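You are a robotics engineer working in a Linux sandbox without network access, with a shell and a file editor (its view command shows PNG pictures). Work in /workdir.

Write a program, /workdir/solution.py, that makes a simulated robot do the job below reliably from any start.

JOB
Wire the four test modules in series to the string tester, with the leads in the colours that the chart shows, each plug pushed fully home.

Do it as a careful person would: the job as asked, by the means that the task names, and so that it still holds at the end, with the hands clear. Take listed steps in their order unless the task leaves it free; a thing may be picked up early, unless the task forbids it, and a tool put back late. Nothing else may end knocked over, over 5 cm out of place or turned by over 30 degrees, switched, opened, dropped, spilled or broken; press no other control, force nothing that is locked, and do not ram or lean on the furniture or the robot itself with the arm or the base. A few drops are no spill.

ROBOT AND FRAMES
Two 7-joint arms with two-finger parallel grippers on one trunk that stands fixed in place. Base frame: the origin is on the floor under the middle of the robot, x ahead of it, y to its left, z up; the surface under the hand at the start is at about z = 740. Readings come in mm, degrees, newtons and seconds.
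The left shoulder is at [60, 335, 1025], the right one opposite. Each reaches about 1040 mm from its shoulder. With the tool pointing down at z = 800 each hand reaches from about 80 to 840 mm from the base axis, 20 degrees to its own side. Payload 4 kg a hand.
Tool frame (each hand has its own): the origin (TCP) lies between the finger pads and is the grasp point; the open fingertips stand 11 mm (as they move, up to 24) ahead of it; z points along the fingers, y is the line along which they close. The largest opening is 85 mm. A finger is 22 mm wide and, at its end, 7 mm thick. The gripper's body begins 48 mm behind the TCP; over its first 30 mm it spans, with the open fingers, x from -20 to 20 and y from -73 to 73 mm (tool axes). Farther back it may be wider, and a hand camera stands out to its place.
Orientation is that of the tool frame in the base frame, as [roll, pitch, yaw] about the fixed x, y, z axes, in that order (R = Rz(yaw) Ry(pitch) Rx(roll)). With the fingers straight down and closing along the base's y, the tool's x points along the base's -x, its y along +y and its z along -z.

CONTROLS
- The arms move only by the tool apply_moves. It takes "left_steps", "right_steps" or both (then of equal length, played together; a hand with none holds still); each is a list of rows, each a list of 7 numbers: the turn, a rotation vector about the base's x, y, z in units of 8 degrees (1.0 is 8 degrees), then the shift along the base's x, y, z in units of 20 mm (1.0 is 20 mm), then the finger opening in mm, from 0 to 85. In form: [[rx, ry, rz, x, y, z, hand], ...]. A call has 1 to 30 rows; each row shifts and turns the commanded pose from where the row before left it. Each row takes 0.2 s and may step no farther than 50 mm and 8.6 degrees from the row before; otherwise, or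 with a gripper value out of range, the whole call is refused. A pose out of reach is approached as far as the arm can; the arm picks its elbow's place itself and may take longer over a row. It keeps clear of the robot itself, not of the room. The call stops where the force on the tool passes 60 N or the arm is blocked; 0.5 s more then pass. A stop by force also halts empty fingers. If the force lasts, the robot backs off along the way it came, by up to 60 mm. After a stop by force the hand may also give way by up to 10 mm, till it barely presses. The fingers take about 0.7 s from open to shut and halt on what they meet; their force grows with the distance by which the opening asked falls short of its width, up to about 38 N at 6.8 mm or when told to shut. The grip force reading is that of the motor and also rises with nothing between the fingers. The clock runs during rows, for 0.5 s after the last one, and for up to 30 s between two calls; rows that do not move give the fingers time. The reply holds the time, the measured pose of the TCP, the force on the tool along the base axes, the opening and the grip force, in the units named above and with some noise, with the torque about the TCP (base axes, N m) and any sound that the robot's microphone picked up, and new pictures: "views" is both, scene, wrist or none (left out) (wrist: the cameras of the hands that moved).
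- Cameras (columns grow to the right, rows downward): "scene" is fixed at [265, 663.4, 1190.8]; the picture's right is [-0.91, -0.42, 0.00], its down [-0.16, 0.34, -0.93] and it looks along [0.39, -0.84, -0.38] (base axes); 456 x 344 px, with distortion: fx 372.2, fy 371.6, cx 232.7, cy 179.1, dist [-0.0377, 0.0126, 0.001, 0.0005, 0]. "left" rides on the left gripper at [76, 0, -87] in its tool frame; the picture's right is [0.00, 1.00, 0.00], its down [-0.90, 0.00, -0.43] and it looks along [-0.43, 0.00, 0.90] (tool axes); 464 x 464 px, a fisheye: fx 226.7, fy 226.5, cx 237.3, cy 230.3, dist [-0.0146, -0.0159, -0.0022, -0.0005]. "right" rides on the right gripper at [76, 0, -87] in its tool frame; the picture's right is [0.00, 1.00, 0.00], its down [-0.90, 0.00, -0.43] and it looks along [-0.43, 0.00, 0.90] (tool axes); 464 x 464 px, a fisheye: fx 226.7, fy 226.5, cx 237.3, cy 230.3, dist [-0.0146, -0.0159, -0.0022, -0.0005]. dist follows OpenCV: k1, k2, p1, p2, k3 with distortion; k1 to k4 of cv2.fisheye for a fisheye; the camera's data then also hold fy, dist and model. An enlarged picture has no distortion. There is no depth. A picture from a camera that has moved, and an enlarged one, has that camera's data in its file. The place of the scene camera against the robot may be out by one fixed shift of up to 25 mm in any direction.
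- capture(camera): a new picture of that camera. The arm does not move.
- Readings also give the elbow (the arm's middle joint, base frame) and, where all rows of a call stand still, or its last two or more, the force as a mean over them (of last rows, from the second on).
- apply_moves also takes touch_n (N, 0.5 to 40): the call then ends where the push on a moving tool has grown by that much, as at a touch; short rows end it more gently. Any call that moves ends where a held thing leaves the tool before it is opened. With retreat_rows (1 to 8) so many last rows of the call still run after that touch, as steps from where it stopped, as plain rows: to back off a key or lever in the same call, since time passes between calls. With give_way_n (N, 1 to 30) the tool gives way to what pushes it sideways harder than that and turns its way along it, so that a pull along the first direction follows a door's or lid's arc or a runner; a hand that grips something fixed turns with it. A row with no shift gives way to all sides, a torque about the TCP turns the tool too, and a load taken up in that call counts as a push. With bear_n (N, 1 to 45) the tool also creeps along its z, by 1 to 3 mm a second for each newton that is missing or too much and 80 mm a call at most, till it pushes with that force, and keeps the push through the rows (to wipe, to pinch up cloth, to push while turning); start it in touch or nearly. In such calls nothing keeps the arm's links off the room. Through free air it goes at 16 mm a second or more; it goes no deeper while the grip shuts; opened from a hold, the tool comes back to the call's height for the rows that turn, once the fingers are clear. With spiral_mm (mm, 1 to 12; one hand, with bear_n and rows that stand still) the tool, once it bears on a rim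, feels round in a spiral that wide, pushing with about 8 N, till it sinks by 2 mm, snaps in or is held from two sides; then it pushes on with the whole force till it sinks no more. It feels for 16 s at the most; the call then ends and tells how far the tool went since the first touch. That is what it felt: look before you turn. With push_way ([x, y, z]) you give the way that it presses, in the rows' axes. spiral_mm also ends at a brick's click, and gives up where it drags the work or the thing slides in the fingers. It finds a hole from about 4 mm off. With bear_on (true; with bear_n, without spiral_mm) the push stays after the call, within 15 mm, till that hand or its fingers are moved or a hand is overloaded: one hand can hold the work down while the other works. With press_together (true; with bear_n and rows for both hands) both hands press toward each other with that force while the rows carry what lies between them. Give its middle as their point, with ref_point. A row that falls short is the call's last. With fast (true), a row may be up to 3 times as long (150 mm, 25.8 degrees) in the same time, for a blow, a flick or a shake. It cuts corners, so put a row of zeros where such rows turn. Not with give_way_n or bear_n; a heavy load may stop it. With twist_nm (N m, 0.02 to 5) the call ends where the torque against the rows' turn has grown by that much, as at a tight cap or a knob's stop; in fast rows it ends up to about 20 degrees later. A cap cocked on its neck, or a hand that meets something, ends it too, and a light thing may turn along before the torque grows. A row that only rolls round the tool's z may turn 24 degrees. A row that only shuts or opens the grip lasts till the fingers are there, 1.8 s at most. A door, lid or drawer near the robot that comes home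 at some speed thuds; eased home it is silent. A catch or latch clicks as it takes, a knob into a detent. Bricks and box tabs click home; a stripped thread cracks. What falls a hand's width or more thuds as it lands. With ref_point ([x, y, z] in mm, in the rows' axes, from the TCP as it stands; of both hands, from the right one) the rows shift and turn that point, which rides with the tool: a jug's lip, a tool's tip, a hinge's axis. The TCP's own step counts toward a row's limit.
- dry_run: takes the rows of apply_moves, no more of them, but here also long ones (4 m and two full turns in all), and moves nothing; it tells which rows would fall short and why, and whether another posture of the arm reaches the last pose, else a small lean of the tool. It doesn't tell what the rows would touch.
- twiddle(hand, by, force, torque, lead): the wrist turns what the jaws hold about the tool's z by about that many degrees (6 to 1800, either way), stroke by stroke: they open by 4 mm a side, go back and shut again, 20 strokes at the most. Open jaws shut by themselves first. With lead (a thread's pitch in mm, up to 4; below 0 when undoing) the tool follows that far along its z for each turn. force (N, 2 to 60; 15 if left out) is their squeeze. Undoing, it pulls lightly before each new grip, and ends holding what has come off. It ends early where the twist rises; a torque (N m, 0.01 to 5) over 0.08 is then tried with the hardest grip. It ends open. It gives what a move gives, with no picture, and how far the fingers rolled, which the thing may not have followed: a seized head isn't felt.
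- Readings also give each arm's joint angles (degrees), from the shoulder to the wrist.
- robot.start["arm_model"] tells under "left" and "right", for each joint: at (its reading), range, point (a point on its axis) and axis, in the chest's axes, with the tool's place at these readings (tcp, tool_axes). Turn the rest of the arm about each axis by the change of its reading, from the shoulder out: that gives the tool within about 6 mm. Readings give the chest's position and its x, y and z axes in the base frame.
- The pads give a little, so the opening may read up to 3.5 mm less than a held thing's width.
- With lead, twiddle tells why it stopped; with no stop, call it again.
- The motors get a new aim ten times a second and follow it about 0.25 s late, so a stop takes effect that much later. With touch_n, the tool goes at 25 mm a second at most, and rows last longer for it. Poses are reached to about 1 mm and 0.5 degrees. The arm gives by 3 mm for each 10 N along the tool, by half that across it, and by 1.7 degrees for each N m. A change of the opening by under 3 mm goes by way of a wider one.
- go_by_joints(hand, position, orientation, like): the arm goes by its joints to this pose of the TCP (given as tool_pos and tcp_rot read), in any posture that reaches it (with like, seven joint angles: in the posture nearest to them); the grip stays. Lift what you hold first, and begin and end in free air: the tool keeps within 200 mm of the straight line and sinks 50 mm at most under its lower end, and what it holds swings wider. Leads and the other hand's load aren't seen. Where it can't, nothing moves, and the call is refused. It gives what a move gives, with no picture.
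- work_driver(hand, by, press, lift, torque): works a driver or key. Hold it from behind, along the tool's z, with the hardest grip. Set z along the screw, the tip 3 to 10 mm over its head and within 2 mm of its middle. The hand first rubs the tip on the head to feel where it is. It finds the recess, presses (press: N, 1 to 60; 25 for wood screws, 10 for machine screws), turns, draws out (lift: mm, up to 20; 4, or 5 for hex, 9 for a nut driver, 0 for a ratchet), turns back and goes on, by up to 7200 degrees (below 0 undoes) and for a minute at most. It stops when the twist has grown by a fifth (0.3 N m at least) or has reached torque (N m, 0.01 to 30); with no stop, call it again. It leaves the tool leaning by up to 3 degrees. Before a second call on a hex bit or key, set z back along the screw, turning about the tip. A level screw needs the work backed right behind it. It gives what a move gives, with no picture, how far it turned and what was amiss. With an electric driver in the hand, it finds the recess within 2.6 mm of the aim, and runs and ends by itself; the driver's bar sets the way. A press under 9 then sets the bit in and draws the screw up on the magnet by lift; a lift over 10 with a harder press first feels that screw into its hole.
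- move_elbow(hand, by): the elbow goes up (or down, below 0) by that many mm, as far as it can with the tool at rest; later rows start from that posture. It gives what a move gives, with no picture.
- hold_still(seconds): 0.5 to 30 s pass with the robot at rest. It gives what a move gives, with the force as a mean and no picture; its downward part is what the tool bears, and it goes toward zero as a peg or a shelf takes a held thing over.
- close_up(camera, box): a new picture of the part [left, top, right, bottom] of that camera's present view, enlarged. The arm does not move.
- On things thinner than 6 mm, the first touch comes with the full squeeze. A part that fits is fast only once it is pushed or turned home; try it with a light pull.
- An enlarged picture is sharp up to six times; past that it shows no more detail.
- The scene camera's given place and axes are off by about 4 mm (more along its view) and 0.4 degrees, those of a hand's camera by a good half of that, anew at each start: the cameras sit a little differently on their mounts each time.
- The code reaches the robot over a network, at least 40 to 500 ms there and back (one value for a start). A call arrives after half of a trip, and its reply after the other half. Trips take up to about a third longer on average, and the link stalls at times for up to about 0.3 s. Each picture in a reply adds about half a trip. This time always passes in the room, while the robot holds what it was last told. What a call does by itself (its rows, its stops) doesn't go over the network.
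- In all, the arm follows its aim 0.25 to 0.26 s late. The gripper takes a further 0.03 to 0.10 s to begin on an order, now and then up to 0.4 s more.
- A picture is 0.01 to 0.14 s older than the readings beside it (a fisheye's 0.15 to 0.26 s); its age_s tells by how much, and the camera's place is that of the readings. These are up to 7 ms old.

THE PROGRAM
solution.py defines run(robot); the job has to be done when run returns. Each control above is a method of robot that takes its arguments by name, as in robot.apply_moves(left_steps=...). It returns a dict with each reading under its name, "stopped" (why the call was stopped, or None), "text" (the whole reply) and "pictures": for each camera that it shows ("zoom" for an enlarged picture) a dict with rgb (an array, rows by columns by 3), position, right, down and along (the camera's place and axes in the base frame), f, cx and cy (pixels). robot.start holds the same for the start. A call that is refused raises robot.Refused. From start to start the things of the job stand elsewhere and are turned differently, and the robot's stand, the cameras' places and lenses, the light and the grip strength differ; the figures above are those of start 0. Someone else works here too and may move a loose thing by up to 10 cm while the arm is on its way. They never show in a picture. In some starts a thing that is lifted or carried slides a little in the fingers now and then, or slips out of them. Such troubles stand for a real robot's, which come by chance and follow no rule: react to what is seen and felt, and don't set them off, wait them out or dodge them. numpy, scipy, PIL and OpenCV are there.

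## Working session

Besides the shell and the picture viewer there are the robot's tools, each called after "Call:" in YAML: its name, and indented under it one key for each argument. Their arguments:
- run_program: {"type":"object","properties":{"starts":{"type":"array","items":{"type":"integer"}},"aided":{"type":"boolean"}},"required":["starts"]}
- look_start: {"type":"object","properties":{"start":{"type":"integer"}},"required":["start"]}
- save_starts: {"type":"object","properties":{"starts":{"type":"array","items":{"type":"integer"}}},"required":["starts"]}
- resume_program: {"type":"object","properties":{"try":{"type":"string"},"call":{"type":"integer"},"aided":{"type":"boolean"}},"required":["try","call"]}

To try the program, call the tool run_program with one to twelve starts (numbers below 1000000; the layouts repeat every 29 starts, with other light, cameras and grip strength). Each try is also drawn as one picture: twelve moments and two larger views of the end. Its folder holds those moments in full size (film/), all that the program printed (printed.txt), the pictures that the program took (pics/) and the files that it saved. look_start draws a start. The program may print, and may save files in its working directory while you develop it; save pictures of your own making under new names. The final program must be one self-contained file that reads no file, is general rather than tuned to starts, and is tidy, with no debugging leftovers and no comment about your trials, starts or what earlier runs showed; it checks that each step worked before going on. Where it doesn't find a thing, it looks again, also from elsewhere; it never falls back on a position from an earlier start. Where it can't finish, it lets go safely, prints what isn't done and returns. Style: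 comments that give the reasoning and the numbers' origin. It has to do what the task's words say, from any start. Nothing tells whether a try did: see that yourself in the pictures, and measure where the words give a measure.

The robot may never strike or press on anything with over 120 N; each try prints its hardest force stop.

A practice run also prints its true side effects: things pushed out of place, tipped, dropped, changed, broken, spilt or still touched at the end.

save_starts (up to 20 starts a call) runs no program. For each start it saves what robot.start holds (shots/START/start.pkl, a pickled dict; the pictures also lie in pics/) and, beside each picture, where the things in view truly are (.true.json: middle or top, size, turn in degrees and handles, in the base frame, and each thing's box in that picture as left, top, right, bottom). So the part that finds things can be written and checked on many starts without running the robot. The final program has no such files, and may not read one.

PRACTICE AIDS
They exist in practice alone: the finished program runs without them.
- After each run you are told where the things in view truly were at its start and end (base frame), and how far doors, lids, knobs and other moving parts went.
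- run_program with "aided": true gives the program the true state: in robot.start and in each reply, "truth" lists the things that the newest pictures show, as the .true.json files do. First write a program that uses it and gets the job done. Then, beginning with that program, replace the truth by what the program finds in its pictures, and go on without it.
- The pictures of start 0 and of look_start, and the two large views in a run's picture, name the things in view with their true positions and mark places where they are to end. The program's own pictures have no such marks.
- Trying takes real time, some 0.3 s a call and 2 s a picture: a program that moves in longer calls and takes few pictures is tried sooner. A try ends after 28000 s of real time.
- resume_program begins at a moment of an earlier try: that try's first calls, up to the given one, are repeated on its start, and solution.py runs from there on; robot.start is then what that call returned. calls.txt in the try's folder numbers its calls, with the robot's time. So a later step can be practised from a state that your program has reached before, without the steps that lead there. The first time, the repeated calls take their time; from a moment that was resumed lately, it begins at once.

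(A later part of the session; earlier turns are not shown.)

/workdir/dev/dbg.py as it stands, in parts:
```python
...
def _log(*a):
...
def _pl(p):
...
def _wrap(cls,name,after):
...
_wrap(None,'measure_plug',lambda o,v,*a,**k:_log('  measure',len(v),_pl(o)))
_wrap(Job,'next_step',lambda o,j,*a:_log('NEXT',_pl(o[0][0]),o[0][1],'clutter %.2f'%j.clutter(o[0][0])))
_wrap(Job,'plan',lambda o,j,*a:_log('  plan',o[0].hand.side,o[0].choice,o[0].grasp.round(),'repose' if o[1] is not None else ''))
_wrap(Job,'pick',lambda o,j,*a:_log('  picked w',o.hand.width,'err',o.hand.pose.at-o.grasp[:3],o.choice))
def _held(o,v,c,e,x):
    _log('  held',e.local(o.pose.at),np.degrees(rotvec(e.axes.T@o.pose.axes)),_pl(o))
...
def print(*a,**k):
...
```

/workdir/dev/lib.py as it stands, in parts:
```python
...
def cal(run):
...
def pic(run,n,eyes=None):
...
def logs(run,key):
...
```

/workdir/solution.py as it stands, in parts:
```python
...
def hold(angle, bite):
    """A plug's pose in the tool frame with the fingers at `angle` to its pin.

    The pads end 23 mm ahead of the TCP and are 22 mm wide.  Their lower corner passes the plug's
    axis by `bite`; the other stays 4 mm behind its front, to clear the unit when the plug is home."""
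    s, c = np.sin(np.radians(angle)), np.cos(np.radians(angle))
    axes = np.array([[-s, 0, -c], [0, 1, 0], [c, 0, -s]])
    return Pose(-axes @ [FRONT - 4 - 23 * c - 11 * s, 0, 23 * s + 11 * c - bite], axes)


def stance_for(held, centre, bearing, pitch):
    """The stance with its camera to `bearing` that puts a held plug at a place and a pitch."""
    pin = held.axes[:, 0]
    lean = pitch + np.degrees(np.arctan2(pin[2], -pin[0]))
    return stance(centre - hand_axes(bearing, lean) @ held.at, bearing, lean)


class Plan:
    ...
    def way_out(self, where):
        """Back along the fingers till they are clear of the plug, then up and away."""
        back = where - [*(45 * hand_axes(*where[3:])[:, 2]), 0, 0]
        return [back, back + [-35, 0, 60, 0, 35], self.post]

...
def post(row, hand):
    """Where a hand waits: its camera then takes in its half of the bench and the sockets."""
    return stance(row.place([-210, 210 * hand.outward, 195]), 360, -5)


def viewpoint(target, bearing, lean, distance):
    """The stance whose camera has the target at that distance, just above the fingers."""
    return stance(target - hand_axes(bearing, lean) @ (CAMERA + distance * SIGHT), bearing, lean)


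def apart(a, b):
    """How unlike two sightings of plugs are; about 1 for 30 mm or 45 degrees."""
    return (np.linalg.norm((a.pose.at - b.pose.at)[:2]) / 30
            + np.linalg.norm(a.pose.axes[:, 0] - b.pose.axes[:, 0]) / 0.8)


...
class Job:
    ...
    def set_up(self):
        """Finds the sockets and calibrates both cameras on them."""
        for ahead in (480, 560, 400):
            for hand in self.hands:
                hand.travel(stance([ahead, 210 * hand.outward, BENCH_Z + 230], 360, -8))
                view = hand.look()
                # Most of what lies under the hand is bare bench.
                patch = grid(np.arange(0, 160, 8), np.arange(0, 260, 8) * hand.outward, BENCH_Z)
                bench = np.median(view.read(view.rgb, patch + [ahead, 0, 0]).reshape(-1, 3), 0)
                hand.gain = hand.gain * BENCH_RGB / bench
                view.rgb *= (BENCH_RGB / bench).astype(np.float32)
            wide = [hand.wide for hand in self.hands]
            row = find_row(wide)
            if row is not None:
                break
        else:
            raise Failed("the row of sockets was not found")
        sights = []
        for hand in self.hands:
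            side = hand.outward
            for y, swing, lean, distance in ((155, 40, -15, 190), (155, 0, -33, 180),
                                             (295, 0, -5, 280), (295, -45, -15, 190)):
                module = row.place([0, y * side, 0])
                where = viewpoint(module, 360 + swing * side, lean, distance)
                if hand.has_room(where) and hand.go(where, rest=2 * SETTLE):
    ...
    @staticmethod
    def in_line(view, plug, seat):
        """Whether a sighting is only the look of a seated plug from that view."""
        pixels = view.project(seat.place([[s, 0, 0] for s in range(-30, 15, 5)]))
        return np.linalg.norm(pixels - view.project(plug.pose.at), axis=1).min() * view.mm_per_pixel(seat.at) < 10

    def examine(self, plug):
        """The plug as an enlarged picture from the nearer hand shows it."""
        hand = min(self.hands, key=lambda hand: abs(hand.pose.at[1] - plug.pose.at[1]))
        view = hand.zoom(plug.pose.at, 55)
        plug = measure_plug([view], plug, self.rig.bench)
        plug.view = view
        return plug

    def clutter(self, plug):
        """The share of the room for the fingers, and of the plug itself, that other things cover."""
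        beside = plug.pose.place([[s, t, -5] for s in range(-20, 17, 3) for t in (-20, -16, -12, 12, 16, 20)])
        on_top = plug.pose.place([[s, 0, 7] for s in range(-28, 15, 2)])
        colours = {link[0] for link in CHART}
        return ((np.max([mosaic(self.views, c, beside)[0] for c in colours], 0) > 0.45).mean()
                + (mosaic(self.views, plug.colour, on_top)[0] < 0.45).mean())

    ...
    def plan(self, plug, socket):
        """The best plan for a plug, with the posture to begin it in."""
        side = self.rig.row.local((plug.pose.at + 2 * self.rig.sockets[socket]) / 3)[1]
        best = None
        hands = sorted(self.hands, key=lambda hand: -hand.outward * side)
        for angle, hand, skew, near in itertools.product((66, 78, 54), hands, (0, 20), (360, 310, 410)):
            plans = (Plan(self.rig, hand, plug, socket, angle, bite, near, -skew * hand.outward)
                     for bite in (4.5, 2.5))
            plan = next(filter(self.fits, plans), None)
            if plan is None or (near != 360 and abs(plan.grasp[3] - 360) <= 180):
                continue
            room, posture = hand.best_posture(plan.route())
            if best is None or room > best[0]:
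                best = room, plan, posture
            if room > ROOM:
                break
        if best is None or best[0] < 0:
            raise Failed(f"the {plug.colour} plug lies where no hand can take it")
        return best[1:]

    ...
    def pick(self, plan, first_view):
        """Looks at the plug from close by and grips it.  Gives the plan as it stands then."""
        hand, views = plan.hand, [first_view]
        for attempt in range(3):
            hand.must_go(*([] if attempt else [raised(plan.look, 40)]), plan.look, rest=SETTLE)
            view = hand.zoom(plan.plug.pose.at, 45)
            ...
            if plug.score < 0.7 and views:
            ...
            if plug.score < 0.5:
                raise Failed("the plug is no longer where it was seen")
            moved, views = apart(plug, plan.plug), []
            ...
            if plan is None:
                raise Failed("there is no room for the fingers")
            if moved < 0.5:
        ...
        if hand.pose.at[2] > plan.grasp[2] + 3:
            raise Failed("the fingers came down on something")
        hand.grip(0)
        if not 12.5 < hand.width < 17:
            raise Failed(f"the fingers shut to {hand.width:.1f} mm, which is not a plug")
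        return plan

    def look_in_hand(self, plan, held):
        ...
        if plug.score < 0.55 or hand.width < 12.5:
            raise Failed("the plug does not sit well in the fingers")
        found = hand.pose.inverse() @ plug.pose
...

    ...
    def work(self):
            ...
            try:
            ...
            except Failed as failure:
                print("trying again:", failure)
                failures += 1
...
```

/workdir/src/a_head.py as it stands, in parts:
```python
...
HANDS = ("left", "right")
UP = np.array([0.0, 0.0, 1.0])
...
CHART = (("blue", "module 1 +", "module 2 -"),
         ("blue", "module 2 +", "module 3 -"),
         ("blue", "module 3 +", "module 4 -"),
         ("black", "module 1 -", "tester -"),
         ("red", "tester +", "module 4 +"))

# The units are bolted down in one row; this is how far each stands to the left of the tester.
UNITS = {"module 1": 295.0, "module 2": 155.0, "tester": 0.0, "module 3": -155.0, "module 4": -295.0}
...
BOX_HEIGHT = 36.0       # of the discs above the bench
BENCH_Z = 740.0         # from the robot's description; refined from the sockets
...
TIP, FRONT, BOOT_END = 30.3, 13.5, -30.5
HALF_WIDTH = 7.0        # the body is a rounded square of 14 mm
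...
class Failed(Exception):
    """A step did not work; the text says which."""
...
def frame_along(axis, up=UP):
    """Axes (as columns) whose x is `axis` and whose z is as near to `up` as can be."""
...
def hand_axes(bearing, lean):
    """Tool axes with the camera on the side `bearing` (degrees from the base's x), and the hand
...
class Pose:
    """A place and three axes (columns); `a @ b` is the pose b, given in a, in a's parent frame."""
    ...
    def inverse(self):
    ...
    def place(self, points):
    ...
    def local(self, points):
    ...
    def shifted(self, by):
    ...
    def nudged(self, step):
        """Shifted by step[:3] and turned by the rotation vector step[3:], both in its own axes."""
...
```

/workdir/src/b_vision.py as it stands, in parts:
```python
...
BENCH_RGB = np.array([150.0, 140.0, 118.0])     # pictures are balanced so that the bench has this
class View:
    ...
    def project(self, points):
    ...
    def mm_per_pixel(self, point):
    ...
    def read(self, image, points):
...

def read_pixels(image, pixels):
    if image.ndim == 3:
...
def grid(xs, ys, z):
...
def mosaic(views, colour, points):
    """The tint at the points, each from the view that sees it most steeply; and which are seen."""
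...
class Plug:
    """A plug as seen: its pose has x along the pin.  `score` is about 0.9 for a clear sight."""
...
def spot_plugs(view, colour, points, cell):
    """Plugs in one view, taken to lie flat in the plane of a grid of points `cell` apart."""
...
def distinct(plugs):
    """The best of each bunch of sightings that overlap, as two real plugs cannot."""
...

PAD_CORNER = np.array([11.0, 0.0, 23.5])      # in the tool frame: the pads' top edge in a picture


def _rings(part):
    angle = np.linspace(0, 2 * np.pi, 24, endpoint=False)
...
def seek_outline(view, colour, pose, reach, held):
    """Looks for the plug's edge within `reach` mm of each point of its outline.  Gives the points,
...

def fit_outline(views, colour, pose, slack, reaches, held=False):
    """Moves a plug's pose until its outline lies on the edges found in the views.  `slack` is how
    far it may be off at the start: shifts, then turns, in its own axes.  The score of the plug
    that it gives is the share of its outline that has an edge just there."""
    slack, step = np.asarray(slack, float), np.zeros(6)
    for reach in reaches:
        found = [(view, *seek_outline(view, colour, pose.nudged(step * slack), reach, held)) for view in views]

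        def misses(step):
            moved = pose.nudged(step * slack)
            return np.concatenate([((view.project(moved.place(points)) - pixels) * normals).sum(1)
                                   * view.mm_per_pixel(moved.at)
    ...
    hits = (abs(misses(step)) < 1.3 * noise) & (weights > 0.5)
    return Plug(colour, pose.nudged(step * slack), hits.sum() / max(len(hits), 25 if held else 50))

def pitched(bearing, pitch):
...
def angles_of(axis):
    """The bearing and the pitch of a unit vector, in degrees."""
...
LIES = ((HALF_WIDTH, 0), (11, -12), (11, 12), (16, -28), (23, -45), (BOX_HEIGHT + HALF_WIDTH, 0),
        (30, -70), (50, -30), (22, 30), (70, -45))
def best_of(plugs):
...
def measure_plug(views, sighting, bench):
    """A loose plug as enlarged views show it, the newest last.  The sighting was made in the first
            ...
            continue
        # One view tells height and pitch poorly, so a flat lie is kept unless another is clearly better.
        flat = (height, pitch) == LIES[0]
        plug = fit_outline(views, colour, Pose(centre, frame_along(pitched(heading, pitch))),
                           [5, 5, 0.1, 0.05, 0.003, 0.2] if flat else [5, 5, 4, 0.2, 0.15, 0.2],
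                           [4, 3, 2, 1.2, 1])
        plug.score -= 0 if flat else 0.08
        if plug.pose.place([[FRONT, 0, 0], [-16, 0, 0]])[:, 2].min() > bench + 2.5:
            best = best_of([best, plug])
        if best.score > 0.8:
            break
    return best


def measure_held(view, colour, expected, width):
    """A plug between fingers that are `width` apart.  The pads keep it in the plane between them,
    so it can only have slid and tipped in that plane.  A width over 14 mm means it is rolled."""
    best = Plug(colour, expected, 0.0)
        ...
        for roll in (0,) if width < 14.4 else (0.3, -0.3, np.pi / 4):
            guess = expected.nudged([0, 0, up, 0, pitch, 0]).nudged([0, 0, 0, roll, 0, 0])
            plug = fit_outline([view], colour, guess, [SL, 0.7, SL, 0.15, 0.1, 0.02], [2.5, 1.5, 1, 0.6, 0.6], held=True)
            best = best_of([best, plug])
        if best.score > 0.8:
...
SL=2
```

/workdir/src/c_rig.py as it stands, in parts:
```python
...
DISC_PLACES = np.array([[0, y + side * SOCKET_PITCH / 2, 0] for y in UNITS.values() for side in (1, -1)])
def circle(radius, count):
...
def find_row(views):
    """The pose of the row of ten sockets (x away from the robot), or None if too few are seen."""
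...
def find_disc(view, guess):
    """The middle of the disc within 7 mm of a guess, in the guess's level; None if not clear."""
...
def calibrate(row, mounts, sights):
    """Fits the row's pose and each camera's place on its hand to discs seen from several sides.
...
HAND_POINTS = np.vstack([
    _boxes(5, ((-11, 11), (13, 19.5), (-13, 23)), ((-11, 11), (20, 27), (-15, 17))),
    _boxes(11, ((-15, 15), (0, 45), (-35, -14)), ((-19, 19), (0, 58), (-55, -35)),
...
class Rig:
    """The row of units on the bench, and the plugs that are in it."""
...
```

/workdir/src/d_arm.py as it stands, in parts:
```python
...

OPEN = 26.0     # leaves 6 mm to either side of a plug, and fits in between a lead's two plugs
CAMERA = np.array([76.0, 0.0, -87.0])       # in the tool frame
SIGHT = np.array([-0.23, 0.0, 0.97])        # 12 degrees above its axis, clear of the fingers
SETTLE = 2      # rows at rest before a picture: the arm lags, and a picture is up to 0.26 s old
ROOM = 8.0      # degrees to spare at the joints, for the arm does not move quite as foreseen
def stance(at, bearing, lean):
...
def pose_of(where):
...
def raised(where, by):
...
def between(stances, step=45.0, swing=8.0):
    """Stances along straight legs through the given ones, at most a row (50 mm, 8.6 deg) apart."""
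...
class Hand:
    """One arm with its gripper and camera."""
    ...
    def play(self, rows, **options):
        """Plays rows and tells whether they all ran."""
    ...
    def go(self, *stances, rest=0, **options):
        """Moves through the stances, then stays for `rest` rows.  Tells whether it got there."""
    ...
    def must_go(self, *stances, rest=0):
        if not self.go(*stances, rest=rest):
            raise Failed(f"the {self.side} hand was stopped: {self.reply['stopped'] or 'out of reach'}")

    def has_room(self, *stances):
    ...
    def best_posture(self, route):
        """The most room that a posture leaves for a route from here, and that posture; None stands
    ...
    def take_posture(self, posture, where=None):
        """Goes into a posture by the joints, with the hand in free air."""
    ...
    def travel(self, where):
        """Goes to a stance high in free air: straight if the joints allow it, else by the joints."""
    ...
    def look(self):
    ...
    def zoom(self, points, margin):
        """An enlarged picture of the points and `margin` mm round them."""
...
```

```bash
cd /workdir && python3 - <<'E'
p='src/b_vision.py'; s=open(p).read()
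s=s.replace("[SL, 0.7, SL, 0.15","[2, 0.7, 2, 0.15").replace("SL=2\n","")
a=s.index("        # One view tells height and pitch poorly"); b=s.index("def measure_held")
s=s[:a]+'''        # One view tells height and pitch poorly, so a flat lie is kept unless another is clearly
        # better.  A twist in its cable can hold a plug rolled onto an edge, 1 mm higher.
        flat = (height, pitch) == LIES[0]
        for roll in (0, 0.4, -0.4, np.pi / 4):
            pose = Pose(centre, frame_along(pitched(heading, pitch))).nudged([0, 0, abs(roll) * 1.3, 0, 0, 0])
            slack = [5, 5, 0.2, 0.1, 0.01, 0.2] if flat else [5, 5, 4, 0.15, 0.15, 0.2]
            plug = fit_outline(views, colour, pose, slack, [4, 3, 2, 1.2, 1], roll)
            plug.score -= 0 if flat else 0.08
            if plug.pose.place([[FRONT, 0, 0], [-16, 0, 0]])[:, 2].min() > bench + 4:
                best = best_of([best, plug])
            if best.score > 0.85:
                return best
    return best


'''+s[b:]
s=s.replace('''def fit_outline(views, colour, pose, slack, reaches, held=False):
    """Moves a plug's pose until its outline lies on the edges found in the views.  `slack` is how
    far it may be off at the start: shifts, then turns, in its own axes.  The score of the plug
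    that it gives is the share of its outline that has an edge just there."""
    slack, step = np.asarray(slack, float), np.zeros(6)
    for reach in reaches:
        found = [(view, *seek_outline(view, colour, pose.nudged(step * slack), reach, held)) for view in views]

        def misses(step):
            moved = pose.nudged(step * slack)
''','''def fit_outline(views, colour, pose, slack, reaches, roll=0.0, held=False):
    """Moves a plug until its outline lies on the edges found in the views.  `slack` is how far it
    may be off from `pose`: shifts, then turns, in those axes.  The score of the plug that it gives
    is the share of its outline that has an edge just there; its pose leaves the roll out."""
    def posed(step):
        shift, (twist, *swing) = (step * slack)[:3], (step * slack)[3:]
        return pose.nudged([*shift, 0, *swing]).nudged([0, 0, 0, roll + twist, 0, 0])

    step = np.zeros(6)
    for reach in reaches:
        found = [(view, *seek_outline(view, colour, posed(step), reach, held)) for view in views]

        def misses(step):
            moved = posed(step)
''')
s=s.replace("return Plug(colour, pose.nudged(step * slack), hits","return Plug(colour, pose.nudged(step * slack * [1, 1, 1, 0, 1, 1]), hits")
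s=s.replace('''            guess = expected.nudged([0, 0, up, 0, pitch, 0]).nudged([0, 0, 0, roll, 0, 0])
            plug = fit_outline([view], colour, guess, [2, 0.7, 2, 0.15, 0.1, 0.02], [2.5, 1.5, 1, 0.6, 0.6], held=True)
''','''            plug = fit_outline([view], colour, expected.nudged([0, 0, up, 0, pitch, 0]),
                               [2, 0.7, 2, 0.15, 0.1, 0.02], [2.5, 1.5, 1, 0.6, 0.6], roll, held=True)
''')
s=s.replace('''def read_pixels(''','''def covered(views, points):
    """The share of the points at which any lead is seen."""
    return (np.max([mosaic(views, colour, points)[0] for colour in COLOURS], 0) > 0.5).mean()


def read_pixels(''')
open(p,'w').write(s)

p='src/a_head.py'; s=open(p).read()
s=s.replace('''"module 4 +"))
''','''"module 4 +"))
COLOURS = ("blue", "black", "red")
''')
open(p,'w').write(s)
p='src/c_rig.py'; s=open(p).read()
s=s.replace("((-11, 11), (13, 19.5), (-13, 23)), ((-11, 11), (20, 27), (-15, 17))","((-11, 11), (11, 17.5), (-13, 23)), ((-11, 11), (18, 25), (-15, 17))")
open(p,'w').write(s)
p='src/d_arm.py'; s=open(p).read()
s=s.replace("OPEN = 26.0     # leaves 6 mm","OPEN = 22.0     # leaves 4 mm")
open(p,'w').write(s)
E
cat > src/e_job.py <<'E'
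# ---------------------------------------------------------------------------------- plans

def hold(angle, bite):
    """A plug's pose in the tool frame with the fingers at `angle` to its pin.

    The pads end 23 mm ahead of the TCP and are 22 mm wide.  Their lower corner passes the plug's
    axis by `bite`; the other stays 4 mm behind its front, to clear the unit when the plug is home."""
    s, c = np.sin(np.radians(angle)), np.cos(np.radians(angle))
    axes = np.array([[-s, 0, -c], [0, 1, 0], [c, 0, -s]])
    return Pose(-axes @ [FRONT - 4 - 23 * c - 11 * s, 0, 23 * s + 11 * c - bite], axes)


def stance_for(held, centre, bearing, pitch):
    """The stance with its camera to `bearing` that puts a held plug at a place and a pitch."""
    pin = held.axes[:, 0]
    lean = pitch + np.degrees(np.arctan2(pin[2], -pin[0]))
    return stance(centre - hand_axes(bearing, lean) @ held.at, bearing, lean)


def nearest_turn(bearing, near):
    return (bearing - near + 180) % 360 - 180 + near


def post(row, hand):
    """Where a hand waits: its camera then takes in its half of the bench and the sockets."""
    return stance(row.place([-210, 210 * hand.outward, 195]), 360, -5)


def viewpoint(target, bearing, lean, distance):
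    """The stance whose camera has the target at that distance, just above the fingers."""
    return stance(target - hand_axes(bearing, lean) @ (CAMERA + distance * SIGHT), bearing, lean)


def footprint(where, z):
    """Points at the height z under the fingertips of a stance, all the way as they shut."""
    points = pose_of(where).place([[x, y, 23] for x in range(-12, 13, 3) for y in (-17, -13, -10, 10, 13, 17)])
    return points * [1, 1, 0] + z * UP


class Plan:
    """One way for a hand to take a plug to its socket.  The hand's bearing at the plug is counted
    from `near`; at the socket the hand faces the row, but for `skew` degrees."""

    def __init__(self, rig, hand, plug, socket, angle, bite, near, skew):
        self.hand, self.plug, self.socket, self.angle, self.skew = hand, plug, socket, angle, skew
        self.held = hold(angle, bite)
        bearing, pitch = angles_of(plug.pose.axes[:, 0])
        self.grasp = stance_for(self.held, plug.pose.at, nearest_turn(bearing + 180, near), pitch)
        self.look = raised(self.grasp, 65)      # from here the whole plug shows above the fingers
        self.lifted = raised(self.grasp, 55)
        self.facing = 360 + angles_of(rig.row.axes[:, 0])[0] + skew
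        self.home = rig.seat(socket).at
        # Half way up and over the bare bench, which is a plain ground to measure the plug against.
        self.show = stance_for(self.held, self.home + rig.row.axes @ [-105, 0, 45], self.facing, -55)
        self.post = post(rig.row, hand)

    def seated(self, held):
        return stance_for(held, self.home, self.facing, -90)

    def way_out(self, where):
        """Back along the fingers till they are clear of the plug, then up and away."""
        back = where - [*(45 * hand_axes(*where[3:])[:, 2]), 0, 0]
        return [back, back + [-35, 0, 60, 0, 35], self.post]

    def route(self):
        seated = self.seated(self.held)
        return [raised(self.look, 40), self.look, self.grasp, self.lifted, self.show,
                raised(seated, 45), seated, *self.way_out(seated)]


def apart(a, b):
    """How unlike two sightings of plugs are; about 1 for 30 mm or 45 degrees."""
    return (np.linalg.norm((a.pose.at - b.pose.at)[:2]) / 30
            + np.linalg.norm(a.pose.axes[:, 0] - b.pose.axes[:, 0]) / 0.8)


class Lead:
    """A lead: its loose plugs as last seen (None: not yet), and its two sockets once it is begun."""

    def __init__(self, colour):
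        self.colour, self.ends, self.sockets = colour, [None, None], ()

    def doubt(self, ends):
        """How unlikely it is that these sightings are its plugs.  A lead lies where it was last
        seen, or else as it was laid out: doubled, with its plugs side by side and 42 mm apart."""
        moved = sum(3 if new is None else 2.5 if old is None else min(2.5, apart(old, new))
                    for old, new in zip(self.ends, ends))
        if len(ends) < 2 or None in ends:
            return moved
        a, b = (plug.pose for plug in ends)
        odd = min(4, abs(np.linalg.norm(a.at - b.at) - 42) / 25 + np.linalg.norm(a.axes[:, 0] - b.axes[:, 0]) / 0.6)
        return min(moved, 1.5 + odd) + 0.2 * odd


def recognise(leads, plugs):
    """Shares out sightings among the leads of their colour in the likeliest way."""
    def shares(order):
        order = iter(order)
        return [(lead, [next(order) for _ in lead.ends]) for lead in leads]

    unseen = [None] * (sum(len(lead.ends) for lead in leads) - len(plugs))
    best = min(map(shares, itertools.permutations(plugs + unseen)),
               key=lambda shared: sum(lead.doubt(ends) for lead, ends in shared))
    for lead, ends in best:
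        lead.ends = [new or old for old, new in zip(lead.ends, ends)]


# ---------------------------------------------------------------------------------- the job

class Job:
    def __init__(self, robot):
        self.hands, self.leads = [Hand(robot, side) for side in HANDS], [Lead(link[0]) for link in CHART]
        self.rig, self.views, self.loose = None, [], []
        self.mishaps = []       # plugs at which an attempt failed, as they lay then

    # ------------------------------------------------------------------------------ setting up

    def set_up(self):
        """Finds the sockets and calibrates both cameras on them."""
        for ahead in (480, 560, 400):
            for hand in self.hands:
                hand.travel(stance([ahead, 210 * hand.outward, BENCH_Z + 230], 360, -8))
                view = hand.look()
                # Most of what lies under the hand is bare bench.
                patch = grid(np.arange(0, 160, 8), np.arange(0, 260, 8) * hand.outward, BENCH_Z)
                bench = np.median(view.read(view.rgb, patch + [ahead, 0, 0]).reshape(-1, 3), 0)
                hand.gain = hand.gain * BENCH_RGB / bench
                view.rgb *= (BENCH_RGB / bench).astype(np.float32)
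            wide = [hand.wide for hand in self.hands]
            row = find_row(wide)
            if row is not None:
                break
        else:
            raise Failed("the row of sockets was not found")
        sights = []
        for hand in self.hands:
            side = hand.outward
            for y, swing, lean, distance in ((155, 40, -15, 190), (155, 0, -33, 180),
                                             (295, 0, -5, 280), (295, -45, -15, 190)):
                module = row.place([0, y * side, 0])
                where = viewpoint(module, 360 + swing * side, lean, distance)
                if hand.has_room(where) and hand.go(where, rest=2 * SETTLE):
                    view = hand.zoom(module, 50)
                    middles = [find_disc(view, guess) for guess in row.place(DISC_PLACES)]
                    sights += [(hand.side, view, number, view.project(middle))
                               for number, middle in enumerate(middles) if middle is not None]
            hand.go(post(row, hand), rest=SETTLE)
        row, mounts = calibrate(row, {hand.side: hand.mount for hand in self.hands}, sights)
        for hand in self.hands:
            hand.mount = mounts[hand.side]
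        faces = row.place(DISC_PLACES[:, None] + circle(6, 12))
        self.rig = Rig(row, mosaic(wide, "red", faces)[0].mean(1))

    # ------------------------------------------------------------------------------ looking

    def survey(self, shift):
        """Finds the loose plugs, looking from the posts moved by `shift` (y counts outward)."""
        rig = self.rig
        for hand in self.hands:
            hand.travel(post(rig.row, hand) + [shift[0], shift[1] * hand.outward, shift[2], 0, 0])
        self.views, self.loose = [hand.look() for hand in self.hands], []
        for colour in COLOURS:
            leads = [lead for lead in self.leads if lead.colour == colour and lead.ends]
            wanted, found, plugs = sum(len(lead.ends) for lead in leads), [], []
            for hand, view in zip(self.hands, self.views if leads else ()):
                points = rig.row.at + grid(np.arange(-340, 90, 2.0), np.arange(-295, 295, 2.0) + 205 * hand.outward,
                                           HALF_WIDTH - BOX_HEIGHT)
                for plug in spot_plugs(view, colour, points, 2.0):
                    if not any(in_line(view, plug, rig.seat(socket)) for socket in rig.seated):
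                        # Discs and solar cells look a little like plugs.
                        plug.score -= 0.15 * (rig.row.local(plug.pose.at)[0] > -25)
                        found.append(plug)
            for plug in distinct(found)[:wanted + 4]:
                if len(plugs) < wanted:
                    plug = plug if plug.score > 0.65 else self.examine(plug)
                    if plug.score > 0.5:
                        plugs = distinct(plugs + [plug])
            recognise(leads, plugs)
            self.loose += plugs

    def examine(self, plug):
        """The plug as an enlarged picture from the nearer hand shows it."""
        if plug.view is not None:
            return plug
        hand = min(self.hands, key=lambda hand: abs(hand.pose.at[1] - plug.pose.at[1]))
        view = hand.zoom(plug.pose.at, 55)
        plug = measure_plug([view], plug, self.rig.bench)
        plug.view = view
        return plug

    def clutter(self, plug):
        """The share of the room for the fingers, and of the plug itself, that other things cover."""
        beside = plug.pose.place([[s, t, -5] for s in range(-20, 17, 3) for t in (-20, -16, -12, 12, 16, 20)])
        on_top = plug.pose.place([[s, 0, 7] for s in range(-28, 13, 2)])
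        return covered(self.views, beside) + (mosaic(self.views, plug.colour, on_top)[0] < 0.45).mean()

    def failures_at(self, plug):
        return sum(apart(plug, other) < 0.7 for other in self.mishaps)

    # ------------------------------------------------------------------------------ choosing

    def choices(self):
        """What could go in next, the best first: (lead, plug, its socket, the lead's two sockets).

        A lead is finished before the next is begun, so that the blue ones cannot get mixed up."""
        rig, options = self.rig, []
        begun = [lead for lead in self.leads if lead.sockets and lead.ends]
        if begun:
            return [(lead, plug, socket, lead.sockets) for lead in begun for plug in lead.ends if plug in self.loose
                    for socket in lead.sockets if socket not in rig.seated]
        for colour in COLOURS:
            # From left to right, like the chart, so that no lead has to cross the bench.
            leads = [lead for lead in self.leads if lead.colour == colour and lead.ends]
            leads.sort(key=lambda lead: -np.mean([plug.pose.at[1] for plug in lead.ends if plug] or [0]))
            links = [link[1:] for link in CHART if link[0] == colour and link[1] not in rig.seated]
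            for lead, sockets in zip(leads, links):
                if not all(plug in self.loose for plug in lead.ends):
                    continue
                bend = np.mean([plug.pose.place([-230, 0, 0]) for plug in lead.ends], 0)
                for (first, second), socket in itertools.product((lead.ends, lead.ends[::-1]), sockets):
                    # Leads on top and near the units go first.  Taking the farther plug to the
                    # socket nearer the lead's bend leaves the other plug lying as it is.
                    cost = (10 * self.clutter(first) + 5 * self.clutter(second) + 2 * self.failures_at(first)
                            + 0.3 * (first.pose.at[0] < second.pose.at[0]) - first.pose.at[0] / 300
                            + np.linalg.norm(bend - rig.sockets[socket]) / 400
                            + 5 * sum(covered(self.views, rig.sockets[s] + circle(14, 24)) for s in sockets))
                    options.append((cost, lead, first, socket, sockets))
        return [option[1:] for option in sorted(options, key=lambda option: option[0])]

    def clearance(self, plug, *stances):
        """How far the hand stays above everything but that plug on its way through the stances."""
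        return self.rig.clearance(between(stances, 20), [other for other in self.loose if apart(other, plug) > 0.6])

    def deepest_plan(self, hand, plug, socket, angle, near, skew):
        """The plan with the deepest bite that clears everything.  The deepest leaves 2.5 mm under
        the fingers; the next passes over a cable, which is 4 mm thick."""
        for bite in (4.5, 2.3):
            plan = Plan(self.rig, hand, plug, socket, angle, bite, near, skew)
            cable = bite > 3 and covered([plug.view], footprint(plan.grasp, self.rig.bench + 2)) > 0.04
            if not cable and self.clearance(plug, plan.look, plan.grasp) > 1:
                return plan
        return None

    def nearer_first(self, y):
        return self.hands if y > self.rig.row.at[1] else self.hands[::-1]

    def plan(self, plug, socket):
        """The best plan for a plug and the posture to begin it in; None if there is none."""
        best, most = None, 0.0
        hands = self.nearer_first((plug.pose.at[1] + 2 * self.rig.sockets[socket][1]) / 3)
        for angle, hand, skew, near in itertools.product((66, 78, 54), hands, (0, 20), (360, 310, 410)):
            plan = self.deepest_plan(hand, plug, socket, angle, near, -skew * hand.outward)
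            if plan is None or (near != 360 and abs(plan.grasp[3] - 360) <= 180):
                continue
            room, posture = hand.best_posture(plan.route())
            if room > most:
                best, most = (plan, posture), room
            if room > ROOM:
                break
        return best

    # ------------------------------------------------------------------------------ one plug

    def get_ready(self, hand, posture, route):
        """Moves the idle hand aside, so that the hands stay 400 mm apart, and takes the posture."""
        idle = self.hands[hand is self.hands[0]]
        needed = max(idle.outward * where[1] for where in route) + 400
        if idle.outward * idle.stance[1] < needed - 30:
            idle.travel(stance([idle.stance[0] - 50, idle.outward * needed, idle.stance[2] + 30], 360, 0))
        hand.take_posture(posture)

    def withdraw(self, hand):
        hand.grip(OPEN)
        hand.go(raised(hand.stance, max(0, self.rig.bench + 150 - hand.stance[2])), post(self.rig.row, hand),
                rest=SETTLE)

    @staticmethod
    def close_on(hand, grasp):
        """Comes down gently on a grasp and shuts the fingers."""
        hand.must_go(raised(grasp, 18))
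        hand.go(grasp + [*(hand.aim.at - hand.pose.at), 0, 0], touch_n=8)
        if hand.pose.at[2] > grasp[2] + 3:
            raise Failed("the fingers came down on something")
        hand.grip(0)

    def pick(self, plan):
        """Looks at the plug from close by and grips it.  Gives the plan as it stands then."""
        hand, views, way = plan.hand, [plan.plug.view], [raised(plan.look, 40)]
        for _ in range(3):
            hand.must_go(*way, plan.look, rest=SETTLE)
            view = hand.zoom(plan.plug.pose.at, 45)
            plug = measure_plug(views + [view], plan.plug, self.rig.bench)
            if plug.score < 0.7 and views:      # it may have been moved since the first view
                plug = best_of([plug, measure_plug([view], plan.plug, self.rig.bench)])
            if plug.score < 0.5:
                raise Failed("the plug is no longer where it was seen")
            moved, plug.view, views, way = apart(plug, plan.plug), view, [], []
            plan = self.deepest_plan(hand, plug, plan.socket, plan.angle, plan.grasp[3], plan.skew)
            if plan is None:
                raise Failed("there is no room for the fingers")
            if moved < 0.5:
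                break
        self.close_on(hand, plan.grasp)
        if not 12.5 < hand.width < 17.2:        # 14 mm across its faces and 16.5 across its edges
            raise Failed(f"the fingers shut to {hand.width:.1f} mm, which is not a plug")
        return plan

    def look_in_hand(self, plan, held):
        """The plug's pose in the tool frame, which was `held` when last known."""
        hand = plan.hand
        expected = hand.pose @ held
        view = hand.zoom(expected.place([[TIP, 0, 0], [BOOT_END, 0, 0]]), 12)
        plug = measure_held(view, plan.plug.colour, expected, hand.width)
        return (hand.pose.inverse() @ plug.pose), plug.score

    def push_in(self, plan, held):
        """Sets the pin over the hole and pushes.  Tells whether the plug snapped home."""
        hand, pin, tip = plan.hand, TIP - FRONT, held.place([TIP, 0, 0])
        seated, hole = plan.seated(held), self.rig.sockets[plan.socket]
        hand.must_go(raised(seated, pin + 29), raised(seated, pin + 5), rest=1)
        # The arm stops up to 2 mm from its aim, but its reading is right.
        for height in (3.5, 2.5):
            miss = hole + height * UP - hand.pose.place(tip)
            if np.hypot(*miss[:2]) > 0.4:
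                hand.must_go(hand.stance + [*miss, 0, 0], rest=1)
        hand.play([[0] * 7] * 3, bear_n=20, spiral_mm=4, push_way=[0, 0, -1],
                  ref_point=(hand.pose.axes @ tip).tolist())
        return "snap" in hand.reply["text"]

    def proud(self, view, socket, colour):
        """By how much a plug stands out of its socket in a view; None if none is to be seen."""
        seat = self.rig.seat(socket)
        plug = best_of(fit_outline([view], colour, seat.shifted(out * UP), [3, 0.4, 0.4, 0.3, 0.02, 0.02],
                                   [3, 2, 1, 1], roll) for out in (0, 6) for roll in (0, 0.5, -0.5))
        return plug.pose.at[2] - seat.at[2] if plug.score > 0.45 else None

    def wire(self, plan):
        """Takes a plug to its socket and pushes it home.  If that fails, it is laid back."""
        hand = plan.hand
        plan = self.pick(plan)
        # The fingers centre the plug and square it up as they shut.
        lay = hand.pose.inverse() @ plan.plug.pose
        held = Pose(lay.at * [1, 0, 1], frame_along(lay.axes[:, 0] * [1, 0, 1], plan.held.axes[:, 2]))
        try:
            hand.must_go(plan.lifted, plan.show)
            for _ in range(4):
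                held, score = self.look_in_hand(plan, held)
                if score < 0.6 or self.rig.clearance([plan.seated(held)]) < 0:
                    raise Failed("the plug does not sit well in the fingers")
                if self.push_in(plan, held):
                    break
                hand.must_go(raised(hand.stance, 45), plan.show)
            else:
                raise Failed("the plug did not snap in")
        except Failed:
            if hand.width > 8:
                hand.go(plan.lifted)
                hand.go(plan.grasp, touch_n=4)
            raise
        hand.grip(OPEN)
        back, *away = plan.way_out(hand.stance)
        hand.go(back, rest=SETTLE)
        self.proud(hand.zoom(self.rig.seat(plan.socket).place([-8, 0, 0]), 35), plan.socket, plan.plug.colour)
        hand.go(*away, rest=SETTLE)

    # ------------------------------------------------------------------------------ awkward plugs

    def clear_spots(self, lead, plug):
        """Places on the open bench near a plug, the barest first.  A lead that is in at one end
        is not pulled tight: the shortest has 420 mm of cable."""
        row, spots = self.rig.row, []
        for spot in np.vstack([circle(radius, 16) for radius in (45, 75, 110)]) + plug.pose.at:
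            spot[2] = self.rig.bench + HALF_WIDTH
            x, y, _ = row.local(spot)
            if -250 < x < -95 and abs(y) < 370:
                pull = sum(max(0, np.linalg.norm(spot - self.rig.sockets[socket]) - 330)
                           for socket in lead.sockets if socket in self.rig.seated)
                around = spot + np.vstack([circle(radius, 24) for radius in (8, 16, 24, 32, 40)]) - 5 * UP
                spots.append((covered(self.views, around) + (pull + 0.05 * np.linalg.norm(spot - plug.pose.at)) / 100,
                              spot))
        return [spot for _, spot in sorted(spots, key=lambda spot: spot[0])]

    def move_aside(self, lead, plug):
        """Moves a plug that cannot be taken where it lies onto the open bench, and lays it along
        the row.  For that any grip will do: on its body, its boot, its pin or its cable."""
        bearing, pitch = angles_of(plug.pose.axes[:, 0])
        swing = np.clip(90 - bearing % 180, -60, 60)
        grasps = []
        for along, flip, lean in itertools.product((-2, -27, 24, -44), (180, 0), (0, -20, 20, -40, 40)):
            point, heading = plug.pose.place([along, 0, 0]), nearest_turn(bearing + flip, 360)
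            sink = 4.5 - 9 * abs(np.sin(np.radians(lean)))      # of the fingertips' middle, past the axis
            grasp = stance(point - sink * UP - 23 * hand_axes(heading, lean)[:, 2], heading, lean)
            if self.clearance(plug, raised(grasp, 60), grasp) > 1:
                cost = (10 * covered([plug.view], footprint(grasp, point[2] - 3)) + abs(along) / 100
                        + abs(lean) / 100 + abs(heading - 360) / 1000)
                grasps.append((cost, along, flip, grasp))
        grasps.sort(key=lambda option: option[0])
        # What has failed here before is passed over.
        grasps = grasps[max(0, self.failures_at(plug) - 2):][:8]
        for (_, along, flip, grasp), spot, hand in itertools.product(
                grasps, self.clear_spots(lead, plug)[:2], self.nearer_first(plug.pose.at[1])):
            heading = grasp[3] + swing
            lean = np.clip(grasp[4] + (-pitch if flip else pitch), -30, 30)
            grip = pose_of(grasp).local(plug.pose.place([along, 0, 0]))
            down = stance(spot + along * pitched(bearing + swing, 0) - hand_axes(heading, lean) @ grip, heading, lean)
            carry = [raised(grasp, 30), raised(down, max(30, grasp[2] + 30 - down[2])), raised(down, 20)]
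            route = [raised(grasp, 100), grasp, *carry, down, raised(down, 100)]
            room, posture = hand.best_posture(route)
            if room > 2 and self.rig.clearance(between([grasp, *carry], 20)) > 0:
                break
        else:
            raise Failed(f"the {plug.colour} plug lies where no hand can take it")
        self.get_ready(hand, posture, route)
        try:
            hand.must_go(route[0])
            self.close_on(hand, grasp)
            if hand.width < 1.5:
                raise Failed("the fingers shut on nothing")
            hand.must_go(*carry)
            hand.go(down, touch_n=4)
        finally:
            self.withdraw(hand)
        return Plug(plug.colour, Pose(spot, frame_along(pitched(bearing + swing, 0))), 0.0)

    # ------------------------------------------------------------------------------ the whole

    def advance(self):
        """Puts in one more plug, or moves one to where it can be taken."""
        choices, examined = self.choices(), {}
        for lead, sighting, socket, sockets in choices:
            plug = examined[sighting] = examined.get(sighting) or self.examine(sighting)
            found = plug.score > 0.5 and self.failures_at(plug) < 2 and self.plan(plug, socket)
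            if found:
                plan, posture = found
                self.get_ready(plan.hand, posture, plan.route())
                try:
                    self.wire(plan)
                except Failed:
                    self.mishaps.append(plug)
                    self.withdraw(plan.hand)
                    raise
                lead.ends.remove(sighting)
                lead.sockets, self.rig.seated[socket] = sockets, lead.colour
                return True
        for lead, sighting, _, _ in choices:
            if examined[sighting].score > 0.5:
                self.mishaps.append(examined[sighting])
                lead.ends[lead.ends.index(sighting)] = self.move_aside(lead, examined[sighting])
                return False
        raise Failed("the next plug was not found")

    def work(self):
        self.set_up()
        setbacks = 0
        while any(lead.ends for lead in self.leads) and setbacks < 6:
            try:
                self.survey(((0, 0, 0), (-50, 40, 0), (30, -50, 20))[setbacks % 3])
                setbacks = 0 if self.advance() else setbacks + 1
            except Failed as failure:
                print("trying again:", failure)
                setbacks += 1


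def run(robot):
    job = Job(robot)
    try:
        job.work()
    except Failed as failure:
        print("stopped:", failure)
E
python3 - <<'E'
p='/workdir/src/b_vision.py'; s=open(p).read()
s=s.replace('''def _rings(part):''','''def _rings(part):''').replace('''PAD_CORNER = ''','''def in_line(view, plug, seat):
    """Whether a sighting is only the look, from that view, of a plug in its seat."""
    pixels = view.project(seat.place([[s, 0, 0] for s in range(-30, 15, 5)]))
    return np.linalg.norm(pixels - view.project(plug.pose.at), axis=1).min() * view.mm_per_pixel(seat.at) < 10


PAD_CORNER = ''')
open(p,'w').write(s)
p='/workdir/dev/dbg.py'; s=open(p).read()
a=s.index("_wrap(Job,'next_step'"); b=s.index("def _held")
s=s[:a]+'''_wrap(Job,'choices',lambda o,j:_log('NEXT',*([_pl(o[0][1]),o[0][2],'clutter %.2f'%j.clutter(o[0][1])] if o else [])))
_wrap(Job,'plan',lambda o,j,p,sock:_log('  plan',sock,*([o[0].hand.side,o[0].angle,o[0].skew,o[0].grasp.round(),'repose' if o[1] is not None else ''] if o else ['NONE',_pl(p)])))
_wrap(Job,'pick',lambda o,j,*a:_log('  picked w',o.hand.width,'err',o.hand.pose.at-o.grasp[:3],(o.angle,round(float(23*np.sin(np.radians(o.angle))+11*np.cos(np.radians(o.angle))+(o.held.axes.T@o.held.at)[2]),1))))
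_wrap(Job,'move_aside',lambda o,j,l,p:(_log('  ASIDE',_pl(p),'->',_pl(o)),_print('aside')))
'''+s[b:]
open(p,'w').write(s)
E
python3 dev/build.py dev/dbg.py; cd dev; python3 t15.py 0 011_start{0,3}; cat > t17.py <<'E'
from lib import *
import time
# replay single-view measures
for run in sys.argv[1:]:
    eyes,row=cal(run); seen=set()
    for n,l in logs(run,'  measure'):
        if n in seen: continue
        seen.add(n); m=re.search(r'measure (\d) (\w+)\[(.*?)\] b(\S+).*err\[(.*)\]',l); t=np.array(m[3].split(),float)-np.array(m[5].split(),float)
        v=pic(run,n); t0=time.time(); p=measure_plug([v],Plug(m[2],Pose(t*[1,1,0]+[0,0,747],frame_along(pitched(float(m[4]),0))),1),row.at[2]-36)
        if p.score<0.85 or abs(p.pose.at-t).max()>1.6: print(run,n,m[2],'%.2f'%p.score,p.pose.at-t,np.round(angles_of(p.pose.axes[:,0])),'%.1fs'%(time.time()-t0))
E
python3 t17.py 011_start{0,3,5,6,9,12}
```

```text
11 [ 0.97  0.32 -0.14  0.1  -0.8 ] [0.05 0.56 0.3  0.31 0.57]
011_start6 73 blue 1.00 [ 0.56  0.72 -2.45] [145.  -0.] 0.0s
011_start6 76 blue 0.96 [-1.24  0.82 -2.05] [141.  -1.] 0.0s
011_start9 82 blue 0.90 [ 0.42  1.61 -0.96] [71. -0.] 0.0s
```

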